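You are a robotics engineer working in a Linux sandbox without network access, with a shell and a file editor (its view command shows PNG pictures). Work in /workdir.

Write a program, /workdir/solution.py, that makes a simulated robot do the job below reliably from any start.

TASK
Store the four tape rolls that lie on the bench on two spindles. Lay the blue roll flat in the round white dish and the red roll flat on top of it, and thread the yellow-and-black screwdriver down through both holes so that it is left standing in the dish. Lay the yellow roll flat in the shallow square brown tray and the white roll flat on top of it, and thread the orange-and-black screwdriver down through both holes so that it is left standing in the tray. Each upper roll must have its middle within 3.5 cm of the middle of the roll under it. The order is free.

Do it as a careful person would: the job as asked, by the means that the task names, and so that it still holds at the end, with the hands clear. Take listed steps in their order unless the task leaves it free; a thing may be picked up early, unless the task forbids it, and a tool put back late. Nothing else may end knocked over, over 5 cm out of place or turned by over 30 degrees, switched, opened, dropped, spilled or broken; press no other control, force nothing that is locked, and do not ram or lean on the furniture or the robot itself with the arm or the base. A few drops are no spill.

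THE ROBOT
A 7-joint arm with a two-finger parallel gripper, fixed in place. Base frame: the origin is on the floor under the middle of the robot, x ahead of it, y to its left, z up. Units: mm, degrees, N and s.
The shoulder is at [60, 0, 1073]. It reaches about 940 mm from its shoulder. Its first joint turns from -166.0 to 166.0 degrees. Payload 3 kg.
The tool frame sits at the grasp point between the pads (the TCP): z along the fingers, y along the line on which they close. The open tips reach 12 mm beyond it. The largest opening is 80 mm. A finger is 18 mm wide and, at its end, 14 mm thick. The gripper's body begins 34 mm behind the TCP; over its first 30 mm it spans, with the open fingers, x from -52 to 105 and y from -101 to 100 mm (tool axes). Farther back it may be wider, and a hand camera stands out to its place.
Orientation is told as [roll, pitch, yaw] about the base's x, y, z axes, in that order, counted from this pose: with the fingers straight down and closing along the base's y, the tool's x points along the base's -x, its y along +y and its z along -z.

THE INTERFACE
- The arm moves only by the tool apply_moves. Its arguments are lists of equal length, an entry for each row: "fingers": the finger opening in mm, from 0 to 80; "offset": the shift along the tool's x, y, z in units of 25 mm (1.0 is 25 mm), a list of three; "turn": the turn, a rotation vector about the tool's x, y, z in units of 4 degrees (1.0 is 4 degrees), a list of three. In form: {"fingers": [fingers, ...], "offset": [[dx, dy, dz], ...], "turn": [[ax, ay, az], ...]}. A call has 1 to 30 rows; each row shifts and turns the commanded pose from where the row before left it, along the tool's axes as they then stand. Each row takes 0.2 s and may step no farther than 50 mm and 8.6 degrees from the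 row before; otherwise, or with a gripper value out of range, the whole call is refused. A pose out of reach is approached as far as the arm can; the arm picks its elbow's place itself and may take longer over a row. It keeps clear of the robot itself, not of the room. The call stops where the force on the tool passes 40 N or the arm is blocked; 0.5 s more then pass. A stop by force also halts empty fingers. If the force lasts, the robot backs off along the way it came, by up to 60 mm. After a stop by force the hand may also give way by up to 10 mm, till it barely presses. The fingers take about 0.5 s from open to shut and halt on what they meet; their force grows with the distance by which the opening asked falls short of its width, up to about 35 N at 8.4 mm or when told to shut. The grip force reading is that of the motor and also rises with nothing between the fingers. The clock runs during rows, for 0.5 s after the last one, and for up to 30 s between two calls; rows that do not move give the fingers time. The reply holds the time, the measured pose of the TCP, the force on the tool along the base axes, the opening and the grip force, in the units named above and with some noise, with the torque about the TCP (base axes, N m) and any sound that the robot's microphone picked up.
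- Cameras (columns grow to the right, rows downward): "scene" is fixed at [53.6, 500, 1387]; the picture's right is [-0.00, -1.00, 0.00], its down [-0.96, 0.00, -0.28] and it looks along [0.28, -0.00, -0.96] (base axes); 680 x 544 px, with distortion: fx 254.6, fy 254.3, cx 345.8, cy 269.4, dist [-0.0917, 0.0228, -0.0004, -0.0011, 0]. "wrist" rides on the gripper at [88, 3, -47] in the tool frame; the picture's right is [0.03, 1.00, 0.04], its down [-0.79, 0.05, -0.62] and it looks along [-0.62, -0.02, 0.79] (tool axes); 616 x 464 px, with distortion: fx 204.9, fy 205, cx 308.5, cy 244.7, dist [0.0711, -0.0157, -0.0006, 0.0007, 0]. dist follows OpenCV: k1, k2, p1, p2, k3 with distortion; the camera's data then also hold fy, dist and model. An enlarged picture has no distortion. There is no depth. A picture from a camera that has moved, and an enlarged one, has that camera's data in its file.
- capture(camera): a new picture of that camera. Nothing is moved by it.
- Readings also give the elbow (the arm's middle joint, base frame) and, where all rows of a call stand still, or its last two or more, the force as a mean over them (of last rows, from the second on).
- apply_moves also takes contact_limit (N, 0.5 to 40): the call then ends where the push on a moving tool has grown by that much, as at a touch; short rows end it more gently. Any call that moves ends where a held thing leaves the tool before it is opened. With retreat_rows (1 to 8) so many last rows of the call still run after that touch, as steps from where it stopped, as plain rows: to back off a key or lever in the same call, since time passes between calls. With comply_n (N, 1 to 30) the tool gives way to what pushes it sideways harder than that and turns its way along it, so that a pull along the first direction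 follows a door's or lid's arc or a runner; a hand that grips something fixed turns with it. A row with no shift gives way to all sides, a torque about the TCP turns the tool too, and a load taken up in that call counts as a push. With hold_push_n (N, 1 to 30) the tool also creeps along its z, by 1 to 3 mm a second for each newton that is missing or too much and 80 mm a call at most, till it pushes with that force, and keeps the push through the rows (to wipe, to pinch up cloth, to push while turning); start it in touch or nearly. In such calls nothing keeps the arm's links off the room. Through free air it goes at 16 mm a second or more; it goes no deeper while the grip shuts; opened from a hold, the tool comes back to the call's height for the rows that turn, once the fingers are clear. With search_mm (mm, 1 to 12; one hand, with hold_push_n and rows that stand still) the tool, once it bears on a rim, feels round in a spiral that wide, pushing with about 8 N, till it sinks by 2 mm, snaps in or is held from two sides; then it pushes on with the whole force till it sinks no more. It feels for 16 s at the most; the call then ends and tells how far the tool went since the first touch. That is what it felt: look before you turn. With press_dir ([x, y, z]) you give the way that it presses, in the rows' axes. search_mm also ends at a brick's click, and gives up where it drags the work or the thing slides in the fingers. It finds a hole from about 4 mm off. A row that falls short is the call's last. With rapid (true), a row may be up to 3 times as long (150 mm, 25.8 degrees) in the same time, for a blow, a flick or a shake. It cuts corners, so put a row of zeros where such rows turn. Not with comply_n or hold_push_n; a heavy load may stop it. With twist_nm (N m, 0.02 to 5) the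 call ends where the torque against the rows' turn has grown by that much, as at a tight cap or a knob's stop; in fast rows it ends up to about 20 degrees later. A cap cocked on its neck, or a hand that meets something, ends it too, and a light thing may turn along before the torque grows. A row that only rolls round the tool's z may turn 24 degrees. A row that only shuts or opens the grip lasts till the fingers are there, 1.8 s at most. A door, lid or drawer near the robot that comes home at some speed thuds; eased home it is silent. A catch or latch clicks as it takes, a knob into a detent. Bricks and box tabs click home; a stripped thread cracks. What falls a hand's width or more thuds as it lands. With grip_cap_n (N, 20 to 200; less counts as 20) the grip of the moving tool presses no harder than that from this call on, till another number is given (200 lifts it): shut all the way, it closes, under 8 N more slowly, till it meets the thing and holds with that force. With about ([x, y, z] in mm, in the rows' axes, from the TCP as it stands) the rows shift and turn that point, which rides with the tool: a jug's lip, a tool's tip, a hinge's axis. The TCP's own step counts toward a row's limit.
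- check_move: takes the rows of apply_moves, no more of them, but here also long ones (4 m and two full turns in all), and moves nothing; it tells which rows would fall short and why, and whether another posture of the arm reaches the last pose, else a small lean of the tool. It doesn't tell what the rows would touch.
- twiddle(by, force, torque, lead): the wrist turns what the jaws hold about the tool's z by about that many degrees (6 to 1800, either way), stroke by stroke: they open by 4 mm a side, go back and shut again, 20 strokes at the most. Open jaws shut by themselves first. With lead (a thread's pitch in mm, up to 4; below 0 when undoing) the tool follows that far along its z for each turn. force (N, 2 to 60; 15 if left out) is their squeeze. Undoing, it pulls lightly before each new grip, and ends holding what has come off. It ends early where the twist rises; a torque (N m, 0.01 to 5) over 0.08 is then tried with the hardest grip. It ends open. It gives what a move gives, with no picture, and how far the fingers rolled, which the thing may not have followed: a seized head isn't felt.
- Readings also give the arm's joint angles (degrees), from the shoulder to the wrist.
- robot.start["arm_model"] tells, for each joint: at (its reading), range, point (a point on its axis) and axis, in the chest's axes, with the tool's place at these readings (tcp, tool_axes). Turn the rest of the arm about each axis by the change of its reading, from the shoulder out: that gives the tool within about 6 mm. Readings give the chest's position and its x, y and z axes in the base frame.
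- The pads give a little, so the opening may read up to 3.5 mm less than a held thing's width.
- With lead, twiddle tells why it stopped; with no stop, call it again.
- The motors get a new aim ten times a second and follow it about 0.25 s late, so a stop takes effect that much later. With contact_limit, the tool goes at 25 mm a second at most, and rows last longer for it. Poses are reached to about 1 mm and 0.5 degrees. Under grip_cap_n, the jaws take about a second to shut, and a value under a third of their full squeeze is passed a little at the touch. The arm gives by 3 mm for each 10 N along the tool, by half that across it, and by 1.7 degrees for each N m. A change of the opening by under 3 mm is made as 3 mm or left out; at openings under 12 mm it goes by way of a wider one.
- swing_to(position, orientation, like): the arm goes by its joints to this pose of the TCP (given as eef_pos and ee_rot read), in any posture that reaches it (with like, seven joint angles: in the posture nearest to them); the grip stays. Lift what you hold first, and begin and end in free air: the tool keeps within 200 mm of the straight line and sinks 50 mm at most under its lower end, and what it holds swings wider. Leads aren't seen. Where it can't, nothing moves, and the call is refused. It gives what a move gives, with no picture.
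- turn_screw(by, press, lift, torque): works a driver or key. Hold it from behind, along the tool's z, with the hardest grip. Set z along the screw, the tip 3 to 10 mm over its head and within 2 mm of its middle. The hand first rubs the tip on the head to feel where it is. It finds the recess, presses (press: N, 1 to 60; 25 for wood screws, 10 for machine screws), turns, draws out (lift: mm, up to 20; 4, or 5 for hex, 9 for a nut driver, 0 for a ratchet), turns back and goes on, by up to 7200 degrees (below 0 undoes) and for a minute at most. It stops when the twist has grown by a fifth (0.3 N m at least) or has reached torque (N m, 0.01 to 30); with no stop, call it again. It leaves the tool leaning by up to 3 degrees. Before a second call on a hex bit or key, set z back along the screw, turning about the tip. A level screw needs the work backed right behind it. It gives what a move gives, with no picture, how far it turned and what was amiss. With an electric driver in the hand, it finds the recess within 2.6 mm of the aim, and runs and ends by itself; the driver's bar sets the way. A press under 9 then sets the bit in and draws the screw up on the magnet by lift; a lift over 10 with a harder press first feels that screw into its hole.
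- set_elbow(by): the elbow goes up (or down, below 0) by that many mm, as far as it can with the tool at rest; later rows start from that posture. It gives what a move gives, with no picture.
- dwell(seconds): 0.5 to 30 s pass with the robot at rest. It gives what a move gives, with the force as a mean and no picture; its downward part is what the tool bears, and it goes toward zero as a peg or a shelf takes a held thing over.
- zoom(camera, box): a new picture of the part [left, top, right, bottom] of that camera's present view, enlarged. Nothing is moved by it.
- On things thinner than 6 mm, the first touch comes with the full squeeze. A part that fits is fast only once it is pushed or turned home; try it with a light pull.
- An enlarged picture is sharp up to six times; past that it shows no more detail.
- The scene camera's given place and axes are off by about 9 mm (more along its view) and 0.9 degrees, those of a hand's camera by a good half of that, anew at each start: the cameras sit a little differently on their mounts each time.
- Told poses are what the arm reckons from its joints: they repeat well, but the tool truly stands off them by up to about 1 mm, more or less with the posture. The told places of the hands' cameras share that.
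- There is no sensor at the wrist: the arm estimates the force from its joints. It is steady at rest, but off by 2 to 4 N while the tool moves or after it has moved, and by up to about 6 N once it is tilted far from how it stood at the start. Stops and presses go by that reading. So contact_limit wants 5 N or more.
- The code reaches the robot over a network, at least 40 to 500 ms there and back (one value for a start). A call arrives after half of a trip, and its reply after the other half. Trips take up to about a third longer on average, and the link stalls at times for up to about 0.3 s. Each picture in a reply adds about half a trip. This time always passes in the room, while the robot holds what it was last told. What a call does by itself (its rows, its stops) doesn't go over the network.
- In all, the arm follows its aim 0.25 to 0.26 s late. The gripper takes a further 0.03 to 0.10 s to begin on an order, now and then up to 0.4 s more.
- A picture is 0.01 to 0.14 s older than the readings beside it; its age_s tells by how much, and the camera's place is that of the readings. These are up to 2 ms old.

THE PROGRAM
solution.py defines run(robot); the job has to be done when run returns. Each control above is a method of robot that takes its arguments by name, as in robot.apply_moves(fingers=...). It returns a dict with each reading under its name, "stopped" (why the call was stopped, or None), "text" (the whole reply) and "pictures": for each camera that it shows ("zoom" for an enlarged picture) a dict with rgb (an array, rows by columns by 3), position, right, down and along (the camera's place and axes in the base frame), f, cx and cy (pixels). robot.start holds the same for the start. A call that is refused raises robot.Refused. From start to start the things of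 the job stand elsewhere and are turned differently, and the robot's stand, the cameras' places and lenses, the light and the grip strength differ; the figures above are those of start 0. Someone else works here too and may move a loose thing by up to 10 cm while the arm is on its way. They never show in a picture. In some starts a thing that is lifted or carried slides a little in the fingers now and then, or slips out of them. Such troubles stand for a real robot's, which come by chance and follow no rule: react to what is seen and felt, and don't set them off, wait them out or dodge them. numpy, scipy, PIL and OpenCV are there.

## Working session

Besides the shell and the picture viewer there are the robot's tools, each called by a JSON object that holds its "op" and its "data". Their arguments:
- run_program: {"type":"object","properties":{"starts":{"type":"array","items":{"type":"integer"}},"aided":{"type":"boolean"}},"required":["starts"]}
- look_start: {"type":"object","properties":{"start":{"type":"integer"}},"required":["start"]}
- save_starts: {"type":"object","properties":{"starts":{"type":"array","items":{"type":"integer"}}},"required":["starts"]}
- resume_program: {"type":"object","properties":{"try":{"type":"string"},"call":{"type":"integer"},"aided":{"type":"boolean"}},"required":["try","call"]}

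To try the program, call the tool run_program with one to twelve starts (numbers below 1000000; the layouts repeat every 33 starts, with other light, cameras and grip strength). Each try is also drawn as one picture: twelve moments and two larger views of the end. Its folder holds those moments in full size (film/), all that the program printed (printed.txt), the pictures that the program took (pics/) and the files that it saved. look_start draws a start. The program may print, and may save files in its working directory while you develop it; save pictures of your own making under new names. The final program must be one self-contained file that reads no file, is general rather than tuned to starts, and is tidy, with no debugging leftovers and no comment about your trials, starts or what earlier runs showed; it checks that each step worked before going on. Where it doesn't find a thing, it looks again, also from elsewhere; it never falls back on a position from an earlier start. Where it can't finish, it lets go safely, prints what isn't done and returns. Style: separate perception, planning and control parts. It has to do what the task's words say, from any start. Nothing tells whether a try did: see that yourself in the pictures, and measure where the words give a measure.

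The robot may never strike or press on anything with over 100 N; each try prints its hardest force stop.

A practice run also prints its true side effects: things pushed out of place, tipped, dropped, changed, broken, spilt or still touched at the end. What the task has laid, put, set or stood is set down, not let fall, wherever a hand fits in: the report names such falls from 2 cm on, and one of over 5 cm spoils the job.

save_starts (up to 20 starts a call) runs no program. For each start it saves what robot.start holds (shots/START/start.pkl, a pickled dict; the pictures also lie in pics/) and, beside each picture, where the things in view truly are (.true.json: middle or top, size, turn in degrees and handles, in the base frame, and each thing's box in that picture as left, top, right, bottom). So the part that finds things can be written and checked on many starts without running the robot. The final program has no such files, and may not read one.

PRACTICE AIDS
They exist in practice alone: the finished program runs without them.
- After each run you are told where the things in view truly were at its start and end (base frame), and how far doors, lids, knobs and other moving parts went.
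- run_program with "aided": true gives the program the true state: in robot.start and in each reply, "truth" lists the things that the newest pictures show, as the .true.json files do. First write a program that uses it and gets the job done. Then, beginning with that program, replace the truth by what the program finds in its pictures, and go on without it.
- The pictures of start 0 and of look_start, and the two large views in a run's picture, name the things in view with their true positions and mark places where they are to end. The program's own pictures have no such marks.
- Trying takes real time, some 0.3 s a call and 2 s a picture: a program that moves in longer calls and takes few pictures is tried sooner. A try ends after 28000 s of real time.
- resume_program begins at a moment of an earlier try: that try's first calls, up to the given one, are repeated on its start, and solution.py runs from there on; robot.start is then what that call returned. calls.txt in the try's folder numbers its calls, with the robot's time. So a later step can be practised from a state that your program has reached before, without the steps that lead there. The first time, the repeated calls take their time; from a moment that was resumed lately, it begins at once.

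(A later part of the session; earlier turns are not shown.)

```bash
cd /workdir && cat src/b2_shapes.py src/b3_search.py
```

```text
# ---- what the things look like ----

PAINTS = {  # hue, its tolerance, range of saturation, range of brightness against the surroundings
    "blue": (222, 25, (0.35, 1.0), (0.0, 9.0)),
    "red": (0, 14, (0.50, 1.0), (0.0, 9.0)),
    "yellow": (51, 15, (0.36, 1.0), (0.5, 9.0)),
    "orange": (19, 11, (0.45, 1.0), (0.5, 9.0)),
    "brown": (29, 11, (0.45, 1.0), (0.0, 9.0)),
    "card": (25, 25, (0.35, 1.0), (0.0, 1.0)),
    "white": (0, 180, (0.0, 0.33), (1.0, 9.0)),
    "shaded white": (42, 140, (0.0, 0.50), (0.45, 9.0)),
    "black": (0, 180, (0.0, 0.50), (0.0, 0.6)),
    "blue in a bore": (222, 35, (0.20, 1.0), (0.2, 9.0)),
    "yellow in a bore": (51, 15, (0.78, 1.0), (0.3, 9.0)),
}

# Points on a thing's edges, the directions across and along them, the number of the edge that each
# belongs to, its patches (pairs of a paint and some points that have it), and whether it is dark,
# so that the picture grows lighter across each edge.
Looks = namedtuple("Looks", "edges across along numbers patches dark")


def paint_match(paint, rgb, surroundings):
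    """From 0 to 1: how well each colour passes for that paint."""
    hsv = cv2.cvtColor(rgb.reshape(1, -1, 3), cv2.COLOR_RGB2HSV).reshape(rgb.shape)
    hue, tolerance, saturations, brightnesses = PAINTS[paint]
    brightness = hsv[..., 2] / (surroundings + 1.0)
    has_hue = hsv[..., 1] > 0.18
    misses = (hinge(np.abs(wrap(hsv[..., 0] - hue)) - tolerance) / 8 * has_hue,
              np.abs(hsv[..., 1] - np.clip(hsv[..., 1], *saturations)) / 0.14,
              np.abs(brightness - np.clip(brightness, *brightnesses)) / 0.25)
    return hinge(1 - sum(misses))


def circle(radius, height, count=60):
    angles = np.arange(count) * 360.0 / count
    return radius * heading(angles) + height * UP, heading(angles), heading(angles + 90)


def straight(points, across, along):
    return points, np.broadcast_to(across, points.shape), np.broadcast_to(along, points.shape)


def joined(edges):
    return [np.vstack(parts) for parts in zip(*edges)]


def part_of(edge, chosen):
    return [part[chosen] for part in edge]


def roll_looks(paint, eye, held):
    core, rim, foot = circle(CORE_RADIUS, ROLL_HEIGHT), circle(ROLL_RADIUS, ROLL_HEIGHT), circle(ROLL_RADIUS, 0)
    near = rim[1] @ eye > ROLL_RADIUS
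    wall = circle(ROLL_RADIUS, ROLL_HEIGHT - 14)[0][rim[1] @ eye > ROLL_RADIUS + eye[2] / 8]
    if held:
        return [part_of(core, core[1] @ eye > 0), part_of(foot, near), part_of(rim, rim[1] @ eye > -15)], []
    if eye[2] < ROLL_HEIGHT + 0.25 * np.hypot(*eye[:2]) and near.any():     # from the side, only its outline shows
        graze = np.degrees(np.arccos(ROLL_RADIUS / np.hypot(*eye[:2])))
        return [straight(ROLL_RADIUS * out + np.outer(np.linspace(8, ROLL_HEIGHT - 4, 14), UP), out, UP)
                for out in heading(bearing(eye) + np.array([-graze, graze]))] + [part_of(foot, near)], []
    face = circle((ROLL_RADIUS + CORE_RADIUS) / 2, ROLL_HEIGHT, 30)[0]
    bore = circle(BORE_RADIUS, ROLL_HEIGHT - 14, 30)[0]
    patches = [(paint, np.vstack([face, wall]))]
    if paint == "white" and len(wall):      # glare can whiten the face of any roll, but not its wall
        patches = [(paint, face), ("shaded white", wall)]
    return [core, part_of(rim, ~near)], patches + [("card", bore[np.argsort(bore @ eye)[:10]])]


def dish_looks(paint):
    return ([circle(DISH_RADIUS, DISH_HEIGHT, 90)],
            [(paint, np.vstack([circle(radius, DISH_HEIGHT, 10)[0] for radius in (14, 30, 47)]))])


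def tray_looks(paint, eye):
    edges = []
    for across, along in zip(*circle(1, 0, 4)[1:]):
        foot = (across + np.linspace(-0.93, 0.93, 20)[:, None] * along) * [*TRAY_HALF, 0]
        rim = foot + TRAY_HEIGHT * UP
        if (eye - foot[0]) @ across > 0:
            edges.append(joined([straight(foot, across, along), straight(rim[::3], -across, along)]))
        else:
            edges.append(straight(rim - TRAY_WALL * across, across, along))
    return edges, [(paint, level_grid(Frame(TRAY_HEIGHT * UP), (-66, 67), (-55, 56), 22).reshape(-1, 3))]


def driver_looks(paint, eye, handle, length):
    axis, front = heading(0.0), unit(eye * [0, 1, 1])
    side = np.cross(axis, front)

    def skin(shares, angles):
        shares, angles = (a.reshape(-1, 1) for a in np.meshgrid(shares, np.radians(angles)))
        radii = np.interp(shares, *zip(*HANDLE_PROFILE))
        return shares * handle * axis + radii * (np.cos(angles) * front + np.sin(angles) * side)

    edges = []
    for sign, border, (share, radius) in zip((-1, 1), BLACK_BAND, CAPS):
        ray = unit(share * handle * axis - eye)
        ahead = sign * unit(axis - ray[0] * ray)
        ball = Frame(share * handle * axis, np.column_stack([ahead, side, ray]))
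        points, across, along = part_of(circle(radius, 0, 24), np.arange(-6, 7))
        edges += [(ball.place(points), -across @ ball.axes.T, along @ ball.axes.T),
                  straight(skin(border, np.linspace(-35, 35, 8)), ahead, side)]
    shaft = np.linspace(handle + 12, length - 8, 10)[:, None] * axis
    shaft = shaft[(np.linalg.norm(np.cross(ball.origin - eye, unit(shaft - eye)), axis=1) > radius + 2) | (ray[0] < 0)]
    graze = np.degrees(np.arccos(HANDLE_RADIUS / max(eye @ front, HANDLE_RADIUS)))
    edges += [straight(points, sign * side, axis) for sign in (-1, 1)
              for points in (skin(np.linspace(0.2, 0.72, 12), sign * graze), shaft + 2.5 * sign * side)]
    return [joined(edges)], [(paint, skin(0.09, (-50, -30, 30, 50))),
                             ("black", skin(np.linspace(0.26, 0.66, 6), (-40, 0, 40))),
                             (paint, skin((0.83, 0.9), (-40, -15, 15, 40)))]


def looks(name, eye, held=False):
    """The look of a thing from `eye`, all in the thing's own frame."""
    paint = name.split()[0]
    if name in DRIVERS:
        edges, patches = driver_looks(paint, eye, HANDLE_LENGTH[name], DRIVER_LENGTH[name])
        if held:
            patches.pop()       # the handle hides its own collar
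    elif name in ROLLS:
        edges, patches = roll_looks(paint, eye, held)
    else:
        edges, patches = dish_looks(paint) if name == DISH else tray_looks(paint, eye)
    numbers = np.repeat(np.arange(len(edges)), [len(edge[0]) for edge in edges])
    return Looks(*joined(edges), numbers, patches, name == TRAY)


# ---- fitting a thing to a picture ----

# Ways in which a thing may move: 0 to 2 are shifts along x, y and z, 3 to 5 turns about them.
SLIDE, SLIDE_AND_SPIN, SHIFT, BETWEEN_PADS, ANY_MOTION = (0, 1), (0, 1, 5), (0, 1, 2), (0, 1, 2, 4, 5), range(6)

Sighting = namedtuple("Sighting", "score frame seen")


def contrast(change, only_lighter=False):
    return np.linalg.norm(hinge(change) if only_lighter else change, axis=-1)


def trace_edges(look, frame, view, reach):
    """For each edge point: how far off the picture has its edge, how clear that is, and if it is in view."""
    offsets = np.linspace(-reach, reach, 33)
    lines = look.edges[:, None] + offsets[:, None] * look.across[:, None]
    rgb, clear = view.colours(frame.place([lines + aside * look.along[:, None] for aside in (-2.0, 0.0, 2.0)]))
    across = contrast(np.gradient(rgb.mean(0), offsets, axis=1), look.dark)
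    along = contrast(rgb[2] - rgb[0]) / 4.0
    across, along = (cv2.GaussianBlur(slopes, (7, 1), 1.3) for slopes in (across, along))
    first, last = (view.project(frame.place(lines[:, end])) for end in (0, -1))
    pixel = 2 * reach / (np.linalg.norm(last - first, axis=1) + 1.0)
    sharpness = (across - 2 * along) * (np.clip(pixel, 0.8, 2.0) / (rgb[1].max((1, 2)) + 30))[:, None]
    crest = (across[:, 1:-1] >= across[:, :-2]) & (across[:, 1:-1] > across[:, 2:])
    peaks, offsets = hinge(sharpness[:, 1:-1]) * crest, offsets[1:-1]
    best = (peaks * np.exp(-(offsets / reach) ** 2)).argmax(1)
    seen = clear[1, :, 10:-10].all(1)
    return offsets[best], seen * np.clip((peaks[np.arange(len(best)), best] - 0.015) / 0.06, 0, 1), seen


def fit(name, frame, view, freedom, tool=None):
    """Moves the frame, in the ways that `freedom` allows, until the thing's edges lie on the picture's.

    The ways are along and about the base's axes, or the tool's if that holds the thing.
    """
    eye, lever = view.camera.origin, 50.0
    ways = np.kron(np.eye(2), tool.axes if tool else np.eye(3))[:, freedom]
    for reach in (12.0 if name in DRIVERS else 9.0, 8.0, 6.0, 5.0, 3.5, 3.5)[2 if tool else 0:]:
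        look = looks(name, frame.local(eye), bool(tool))
        offsets, strength, _ = trace_edges(look, frame, view, reach)
        points = frame.place(look.edges)
        found = frame.place(look.edges + offsets[:, None] * look.across)
        normals = unit(np.cross(found - eye, look.along @ frame.axes.T))
        misses = ((found - points) * normals).sum(1)
        pivot = points.mean(0)
        effects = np.hstack([normals, np.cross(points - pivot, normals) / lever]) @ ways
        weights = strength
        for spread in (reach / 2, reach / 4, reach / 6, reach / 6):
            weighted = effects.T * weights
            change = np.linalg.solve(weighted @ effects + 0.02 * np.eye(len(freedom)), weighted @ misses)
            weights = strength / (1 + ((misses - effects @ change) / spread) ** 2)
        motion = ways @ np.clip(change, -12, 12)
        spin = turn(np.degrees(motion[3:] / lever))
        frame = Frame(pivot + motion[:3] + spin @ (frame.origin - pivot), spin @ frame.axes)
    return frame


def rate(name, frame, view, held=False):
    """How well the picture bears out each edge and patch of the thing, and how much of it is in view."""
    look = looks(name, frame.local(view.camera.origin), held)
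    offsets, clearness, seen = trace_edges(look, frame, view, 6.0)
    borne_out = np.bincount(look.numbers, clearness / (1 + (offsets / 2.2) ** 4))
    edge_scores = (borne_out + 0.5) / (np.bincount(look.numbers, seen) + 1.5)
    around = level_grid(Frame(frame.place(look.edges.mean(0))), (-100, 101), (-100, 101), 20)
    surroundings = np.median(view.colours(around)[0].max(2))
    paint_scores = []
    for paint, points in look.patches:
        rgb, clear = view.colours(frame.place(points))
        paint_scores.append((paint_match(paint, rgb, surroundings) @ clear + 0.1) / (clear.sum() + 0.15))
    rate.last = gmean(edge_scores), paint_scores, surroundings  #DEV
    telling = 1.0 if look.patches or held else 0.3      # a bare outline confirms a thing, but does not find one
    return Sighting(gmean(edge_scores) * np.prod(paint_scores) ** 0.7, frame, telling * seen.mean())


# ---- searching a picture ----

def edge_layers(rgb, only_lighter):
    """How clear an edge each pixel has, for sixteen directions across it."""
    brightness = cv2.dilate(rgb.max(2), None)[..., None] + 30
    slope_x, slope_y = (cv2.Sobel(rgb, -1, *order) / brightness for order in ((1, 0), (0, 1)))
    slopes = np.array([contrast(slope_x * x + slope_y * y, only_lighter)
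                       for x, y, _ in np.float32(heading(np.arange(16) * 22.5))])
    return np.clip(1.5 * (slopes - 2 * np.maximum(np.roll(slopes, 4, 0), np.roll(slopes, -4, 0))), 0, 1)


def likely_places(name, view, middle, radius):
    """Where within `radius` of `middle`, and at its height, the thing may be lying flat."""
    step, margin = 2.5, 48
    look = looks(name, 1000 * UP)
    anchor = (look.edges.min(0) + look.edges.max(0)) / 2 * [1, 1, 0]
    span = (-radius - margin * step, radius + (margin + 0.5) * step)
    face = lying(name, 0 * UP).place(look.edges)[:, 2].mean() * UP
    grid = level_grid(Frame(middle + face), span, span, step)
    rgb, clear = view.colours(grid)
    edges = edge_layers(rgb, look.dark)
    if name == TRAY:        # its outline is the rim on the far sides and the foot on the near ones
        edges = np.maximum(edges, edge_layers(view.colours(grid - face)[0], look.dark))
    patches = [patch for patch in look.patches if patch[0] != "card"]
    layers = dict(enumerate(edges))
    for paint in dict(patches):
        layers[paint] = paint_match(paint, rgb, cv2.blur(rgb.max(2), (81, 81)))
    layers = {key: cv2.GaussianBlur(np.where(clear, layer, 0.2).astype(np.float32), (0, 0), 0.7)
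              for key, layer in layers.items()}
    size = len(grid) - 2 * margin

    def tally(points, keys, yaw):
        total = np.zeros((size, size), np.float32)
        for (x, y, _), key in zip(np.rint((points - anchor) @ turn(yaw * UP).T / step).astype(int) + margin, keys):
            total += layers[key][y:y + size, x:x + size]
        return total / len(points)

    best, best_yaw = np.zeros((2, size, size), np.float32)
    directions = np.array([bearing(across) for across in look.across])
    for yaw in range(0, 360 if name in DRIVERS else 180 if name == TRAY else 1, 6):
        score = tally(look.edges, np.rint((directions + yaw) / 22.5).astype(int) % 16, yaw)
        for paint, points in patches:
            score *= 0.15 + 0.85 * tally(points, [paint] * len(points), yaw)
        best_yaw[score > best] = yaw
        best = np.maximum(best, score)
    peaks = np.argwhere((best == cv2.dilate(best, np.ones((7, 7)))) & (best > 0.06))
    places = []
    for peak in sorted(map(tuple, peaks), key=lambda peak: -best[peak])[:5]:
        yaw = best_yaw[peak]
        places.append(lying(name, grid[margin:, margin:][peak] - face - turn(yaw * UP) @ anchor, yaw))
    return places


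def search(name, view, middle, radius):
    """Sightings of the thing lying flat near `middle`."""
    return [rate(name, fit(name, place, view, SLIDE_AND_SPIN), view)
            for place in likely_places(name, view, middle, radius)]


def search_aslant(name, view, middle, radius):
    """Sightings of a roll that is propped up on one side."""
    slopes = [Frame(middle, turn(21 * heading(way))) for way in range(0, 360, 45)]
    return [sighting._replace(frame=slope @ sighting.frame)
            for slope in slopes for sighting in search(name, view.within(slope), 0 * UP, radius)]


def area_in_bore(name, view, upper):
    """How much of the named roll's face shows through the bore of the roll that lies on it at `upper`."""
    step, eye = 2.0, view.camera.origin
    grid = level_grid(upper, (-BORE_RADIUS, BORE_RADIUS), (-BORE_RADIUS, BORE_RADIUS), step)
    rgb, clear = view.colours(grid)
    for points in (grid, grid + (eye - grid) * ROLL_HEIGHT / upper.local(eye)[2]):
        clear &= np.linalg.norm(upper.local(points)[..., :2], axis=-1) < BORE_RADIUS - 3
    area_in_bore.last = rgb, clear  #DEV
    painted = paint_match(name.split()[0] + " in a bore", cv2.blur(rgb, (3, 3)), 40.0) > 0.9
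    return step ** 2 * np.sum(clear & painted)


def leaning(name, tip, rim, toward):
    """The frame of a screwdriver that stands on `tip` and leans on one side of the bore round `rim`."""
    axis = rim + (BORE_RADIUS - SHAFT_RADIUS) * heading(toward) - tip
    if np.linalg.norm(axis) > DRIVER_LENGTH[name] - HANDLE_LENGTH[name]:
        axis -= (COLLAR_RADIUS - SHAFT_RADIUS) / unit(axis)[2] * heading(toward)
    axis = unit(axis)
    axes = turn(bearing(-axis) * UP) @ turn([0, np.degrees(np.arcsin(axis[2])), 0])
    return Frame(tip + DRIVER_LENGTH[name] * axis, axes)


def search_standing(name, view, floor, rim):
    """The best sighting of a screwdriver that stands in a bore."""
    view = view.without(lowest=rim[2] + 3)

    def sighting(stance):
        tip = np.append(stance[:2], 0) / max(np.hypot(*stance[:2]) / BORE_RADIUS, 1)
        return rate(name, leaning(name, floor + tip, rim, stance[2]), view)

    stances = [np.append(out * heading(toward + aside)[:2], toward) for toward in np.arange(0, 360, 15.0)
               for out, aside in ((0, 0), (11, 0), (22, 0), (-16, 0), (-33, 0), (-22, 55), (-22, -55))]
    stance = max(stances, key=lambda stance: sighting(stance).score)
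    for pace in (7.0, 5.0, 3.0, 2.0):
        stance = max(stance + pace * np.array(list(product((-1, 0, 1), repeat=3))),
                     key=lambda stance: sighting(stance).score)
    best = rate(name, fit(name, sighting(stance).frame, view, SLIDE), view)
    # Less evidence will do here: nothing else rises out of a bore, and the rolls hide the shaft.
    return Sighting(best.score ** 0.6, best.frame, min(1.5 * best.seen, 1.0))
```

```bash
cd /workdir && cat src/b4_scene.py
```

```text
# ---- calibration ----

def fit_mount(marks, bench):
    """The hand camera's true mount and the bench's height.

    Each mark is the name of a round thing, a view, and where that view puts the middle of its rim.
    """
    landmarks, rays = [], []
    for name, view, point in marks:
        near = [k for k, (other, place) in enumerate(landmarks) if other == name and level_distance(place, point) < 32]
        rays.append((near[0] if near else len(landmarks), SEAT_HEIGHT[name], view.told, unit(view.camera.local(point))))
        if not near:
            landmarks.append((name, point))

    def misses(x):
        mount, places = Frame(x[:3], turn(x[3:6])), x[7:].reshape(-1, 2)
        return np.concatenate([x[:3] / 15, x[3:6] / 1.3, [(x[6] - bench) / 40]]
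                              + [np.cross(ray, (told @ mount).local([*places[k], x[6] + height]))
                                 for k, height, told, ray in rays])

    x = np.concatenate([np.zeros(6), [bench], *(place[:2] for _, place in landmarks)])
    for loss in ("soft_l1", "cauchy"):
        x = least_squares(misses, x, loss=loss, f_scale=0.8).x
    note('calib', len(marks), x[:7].round(2), np.percentile(abs(misses(x)[7:]), [50, 90, 100]).round(2))  #DEV
    return Frame(x[:3], turn(x[3:6])), float(x[6])


# ---- what is known of the bench ----

# The least score at which a thing counts as seen; plain things have more look-alikes.
CREDIBLE = {**dict.fromkeys(THINGS, 0.25), **dict.fromkeys(DRIVERS, 0.3), "white roll": 0.45, DISH: 0.5, TRAY: 0.38}
SURVEY_RADIUS = 400.0       # of what a survey's view covers
CLUTTER_HEIGHT = 45.0       # allowed for anywhere on the bench; what is much taller is mapped


def outline(name, frame, margin=2.0):
    """The corners of a convex body round a roll or a screwdriver's handle."""
    if name in ROLLS:
        rings = [circle(ROLL_RADIUS + margin, height, 24)[0] for height in (-margin, ROLL_HEIGHT + margin)]
    else:
        rings = [circle(radius + margin, share * HANDLE_LENGTH[name], 12)[0][:, ::-1]
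                 for share, radius in HANDLE_PROFILE]
    return frame.place(np.vstack(rings))


def ahead_of(view):
    """The middle of what a survey's view covers, at the camera's height."""
    return view.camera.origin + 230 * heading(bearing(view.camera.axes[:, 2]))


def middle_of(name, frame):
    """The point of a thing to look at."""
    return frame.place([HANDLE_LENGTH[name] * 0.8, 0, 0] if name in DRIVERS else SEAT_HEIGHT[name] * UP)


def displacement(name, before, after):
    """How far the part of the thing that has gone farthest lies from where it was."""
    if name in DRIVERS:
        ends = np.outer([0, HANDLE_LENGTH[name]], heading(0.0))
        return float(np.linalg.norm(before.place(ends) - after.place(ends), axis=1).max())
    return float(np.linalg.norm(middle_of(name, before) - middle_of(name, after)))


def merit(sighting):
    return sighting.score * min(sighting.seen / 0.7, 1.0) ** 2


def refit_held_roll(name, held, tool, view):
    """How a held roll lies in the tool's frame now; as before, unless the view shows otherwise."""
    guesses = (tool @ Frame(sunk * UP, turn([0, tipped, 0])) @ held
               for sunk, tipped in product((0, 6, 12, 19, -6), (0, -7, 7, -14, 14, -22, 22)))
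    kept, *slid = (rate(name, fit(name, guess, view, BETWEEN_PADS, tool), view, held=True) for guess in guesses)
    best = max(slid, key=merit)
    if merit(best) < merit(kept) + 0.15:
        best = kept
    note_held(name, tool, held, best)  #DEV
    return tool.inverse() @ best.frame if best.score > 0.3 else held


def driver_has_slid(name, held, tool, view):
    """Only the butt of a held screwdriver is in view: it tells that it has slid, but not how."""
    sighting = rate(name, fit(name, tool @ held, view, SHIFT, tool), view, held=True)
    butt = tool.place(held.origin)
    sunk = np.cross(unit(butt - view.camera.origin), sighting.frame.origin - butt) @ tool.axes[:, 1]
    note(' butt', name, round(sighting.score, 2), round(sunk, 1))  #DEV
    return sighting.score < 0.12 or abs(sunk) > 3.3


def front_edge(surface):
    """The frame on the edge of the bench nearest to the robot, with x across the bench."""
    normals = heading(np.arange(0.0, 360.0, 2.0))
    distances = np.percentile(surface @ normals.T, 1.0, axis=0)
    best = np.argmax(distances)
    return Frame(distances[best] * normals[best], turn(bearing(normals[best]) * UP))


class Scene:
    """Where the bench, the things of the job and the tall obstacles have been seen."""

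    def __init__(self, fixed_camera, bench):
        self.mount = Frame(0 * UP)
        self.bench = bench
        self.front = None
        self.things = {}
        self.last_seen = {}                     # of things that have been picked up or lost from sight
        self.fallen = set()                     # things that lie where they fell; such a roll has yet to be set down
        self.off_centre = set()                 # upper rolls whose bore the roll under them partly blocks
        self.suspected = set()                  # those that have looked so; looks count against each only once
        self.best_shots = {}                    # of the survey, each with its merit and bench height
        self.berths = {ROLLS: [], DRIVERS: []}  # where such things lay on the bench, so that there is room for one
        self.fixtures = np.array(fixed_camera) + 20.0 * np.array(list(product((-1, 1), repeat=3)))
        self.tall = cKDTree(self.fixtures)

    def view(self, shot):
        return View(shot, self.mount)

    def add_station(self, shots):
        """Takes in the bench's height and the things that these shots show better than any before."""
        views = [self.view(shot) for shot in shots]
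        points = stereo_points(views)
        middle = ahead_of(views[0])
        points = points[np.hypot(*(points - middle).T[:2]) < SURVEY_RADIUS]
        if len(points) < 300:
            return
        middle[2] = commonest_height(points)
        note('station', middle.round(), len(points))  #DEV
        for name in THINGS:
            for sighting in search(name, views[0], middle, SURVEY_RADIUS):
                if merit(sighting) > self.best_shots.get(name, [CREDIBLE[name]])[0]:
                    self.things[name], self.best_shots[name] = sighting.frame, (merit(sighting), shots[0], middle[2])
                    note_seen(name, sighting)  #DEV
        if self.best_shots:
            self.bench = np.median([height for _, _, height in self.best_shots.values()])
        self._map_obstacles(points)

    def calibrate(self, shots):
        marks = []
        for view, name in product(map(self.view, shots), set(ROUND_THINGS) & set(self.things)):
            for rough in sorted(search(name, view, self.things[name].origin, 60.0), key=merit)[-1:]:
                sighting = rate(name, fit(name, rough.frame, view, SHIFT), view)
                middle = middle_of(name, sighting.frame)
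                if sighting.seen > 0.9 and sighting.score > 0.45 and unit(view.camera.origin - middle)[2] > 0.55:
                    marks.append((name, view, middle))
        self.mount, self.bench = fit_mount(marks, self.bench)

    def take_stock(self, series):
        """Goes through the survey's shots again with the calibrated camera."""
        self.tall = cKDTree(self.fixtures)
        clouds = [stereo_points([self.view(shot) for shot in shots]) for shots in series]
        for points in clouds:
            self._map_obstacles(points)
        points = np.vstack(clouds)
        self.front = front_edge(thinned(points[np.abs(points[:, 2] - self.bench) < 5] * [1, 1, 0], 12.0, 10))
        note('front', self.front.origin.round(), round(bearing(self.front.origin)))  #DEV
        for name in self.best_shots:
            self.forget(name)
        for name, (_, shot, _) in self.best_shots.items():
            if self.update(name, self.view(shot), radius=60.0):
                self._note_berth(name)

    def _map_obstacles(self, points):
        tall = obstacle_points(points[points[:, 2] > self.bench + CLUTTER_HEIGHT + 25])
        self.tall = cKDTree(np.vstack([self.tall.data, tall]))

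    def forget(self, name):
        self.off_centre.discard(name)
        self.last_seen[name] = self.things.pop(name, None) or self.last_seen.get(name)

    def take(self, name):
        """Notes that the thing is in the hand now."""
        self._note_berth(name)
        self.fallen.discard(name)
        self.forget(name)

    def lose(self, name, frame):
        """Notes that the thing has fallen out of the hand there."""
        self.fallen.add(name)
        self.last_seen[name] = frame

    def _note_berth(self, name):
        if name in BELOW and name not in self.fallen and self.on_bench(name):
            frame, berths = self.things[name], self.berths[kind_of(name)]
            berths[:] = [berth for berth in berths if displacement(name, berth, frame) > 20] + [frame]

    def on_bench(self, name):
        frame = self.things[name]
        return frame.tilt() < 12 and frame.origin[2] < lying(name, self.bench * UP).origin[2] + 12

    def seat(self, name):
        """Where the middle of a roll's underside belongs."""
        return middle_of(BELOW[name], self.things[BELOW[name]])

    def bore(self, name):
        """For a screwdriver: the middle of the floor inside its rolls, and of their upper rim."""
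        spindle = SPINDLE_OF[name]
        floor = np.append(self.things[spindle.lower].origin[:2], self.bench + FLOOR_HEIGHT[spindle.holder])
        return floor, middle_of(spindle.upper, self.things[spindle.upper])

    def in_place(self, name):
        """Whether the thing, and all that belongs under it, is where the job wants it."""
        if name not in self.things or name not in BELOW:
            return name in self.things
        if not self.in_place(BELOW[name]):
            return False
        frame = self.things[name]
        if name in ROLLS:
            offset = frame.origin - self.seat(name)
            return (np.hypot(*offset[:2]) < (12 if BELOW[name] == DISH else 28) and abs(offset[2]) < 8
                    and frame.tilt() < 7 and name not in self.off_centre | self.fallen)
        floor, rim = self.bore(name)
        tip = frame.place([DRIVER_LENGTH[name], 0, 0])
        return (level_distance(tip, floor) < BORE_RADIUS and abs(tip[2] - floor[2]) < 15
                and np.hypot(*frame.local(rim)[1:]) < BORE_RADIUS + 5 and -frame.axes[2, 0] > np.cos(np.radians(28)))

    def rising_over(self, name, radius, height):
        """The things within `radius` of this one that are higher than it by `height`, from the top down."""
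        middle = middle_of(name, self.things[name])
        others = {other: middle_of(other, frame) for other, frame in self.things.items()}
        return sorted((other for other, place in others.items()
                       if level_distance(place, middle) < radius and place[2] > middle[2] + height),
                      key=lambda other: -others[other][2])

    def lying_on(self, name):
        return self.rising_over(name, 70.0, 25.0) if name in self.things and name not in DRIVERS else []

    def _level(self, name, place):
        """The height nearest to `place` at which the thing could be lying flat."""
        levels = np.zeros(1)
        if name in ROLLS:
            in_tray = TRAY in self.things and level_distance(place, self.things[TRAY].origin) < 35
            levels = np.add.outer([SEAT_HEIGHT[TRAY] * in_tray, DISH_HEIGHT], [0, ROLL_HEIGHT]).ravel()
        return self.bench + levels[np.argmin(np.abs(self.bench + levels - place[2]))]

    def _settled(self, name, frame, view):
        """The thing fitted from that frame on: lying flat, unless the picture clearly shows otherwise."""
        free = rate(name, fit(name, frame, view, ANY_MOTION if name in BELOW else SLIDE_AND_SPIN), view)
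        eye, middle = view.camera.origin, middle_of(name, free.frame)
        flat = lying(name, self._level(name, free.frame.origin) * UP, bearing(free.frame.axes[:, 0]))
        wanted = middle_of(name, flat)
        flat.origin += eye + (middle - eye) * (wanted[2] - eye[2]) / (middle[2] - eye[2]) - wanted
        flat = rate(name, fit(name, flat, view, SLIDE_AND_SPIN), view)
        if name in DRIVERS and displacement(name, free.frame, flat.frame) < 9:
            return flat._replace(score=max(flat.score, free.score * (free.seen > 0.6)))
        propped = (name in DRIVERS and dip(free.frame.axes[:, 0]) < -3       # butt on the bench, shaft on a rim
                   and abs(free.frame.place([30, 0, 0])[2] - HANDLE_RADIUS - self.bench) < 5)
        needed = 1.05 * flat.score if propped else 1.25 * flat.score + 0.05
        return free if free.seen > 0.6 and free.score > needed else flat

    def _sightings(self, method, name, view, middle, radius):
        """The best that a method of search finds at the heights at which the thing could be."""
        levels = range(0, 97, 24) if name in ROLLS else range(0, 121, 30) if name in DRIVERS else [0]
        rough = [sighting for level in levels
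                 for sighting in method(name, view, np.append(middle[:2], self.bench + level), radius)]
        return [self._settled(name, sighting.frame, view) for sighting in sorted(rough, key=merit)[-3:]]

    def _search(self, name, view, middle, radius):
        sightings = self._sightings(search, name, view, middle, radius)
        lay_flat = name in self.things and self.things[name].tilt() < 7
        if name in ROLLS and not lay_flat and max(map(merit, sightings), default=0) < 0.65:
            sightings += self._sightings(search_aslant, name, view, middle, min(radius, 120.0))
        if name in DRIVERS and self.in_place(BELOW[name]) and level_distance(middle, self.bore(name)[1]) < radius:
            sightings.append(search_standing(name, view, *self.bore(name)))
        return max(sightings, key=merit, default=None)

    def update(self, name, view, middle=None, radius=130.0):
        """Looks for the thing where it was, then round `middle`; returns whether it has been seen."""
        before = self.things.get(name)
        view = view.without([outline(other, self.things[other]) for other in self.lying_on(name)])
        if middle is None:
            middle = middle_of(name, before or self.last_seen[name])
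        best = self._search(name, view, middle, radius)
        if best and merit(best) < CREDIBLE[name]:
            best = None
        if before:
            again = rate(name, fit(name, before, view, SLIDE_AND_SPIN), view)
            note(' again', name, round(again.score, 2), round(again.seen, 2), round(displacement(name, before, again.frame), 1), 'best', best and '%.2f %.2f' % (best.score, best.seen))  #DEV
            if (again.seen > 0.2 and again.score > CREDIBLE[name] and displacement(name, before, again.frame) < 5
                    and not (best and merit(best) > 0.8 * again.score)):
                best = again
        if best:
            self._put(name, best.frame, view)
            self._check_centring(name, view)
        note_seen(name, best)  #DEV
        return bool(best)

    def _check_centring(self, name, view):
        _, lower, upper, driver = SPINDLE_OF[name]
        if (name == upper and name not in self.suspected and self.in_place(name) and not self.in_place(driver)
                and area_in_bore(lower, view, self.things[name]) > 150):
            self.off_centre.add(name)
            self.suspected.add(name)
            note('OFFCENTRE', name)  #DEV

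    def _put(self, name, frame, view):
        """A roll that has been moved and still lies as high has taken along what bears it."""
        stacked = name in ROLLS and self.in_place(name)
        before, self.things[name] = self.things.get(name), frame
        if stacked and level_distance(frame.origin, before.origin) > 22 and abs(frame.origin - before.origin)[2] < 5:
            if BELOW[name] == TRAY:
                self.update(TRAY, view)
            else:
                shift = Frame((frame.origin - before.origin) * [1, 1, 0])
                self._put(BELOW[name], shift @ self.things[BELOW[name]], view)
```

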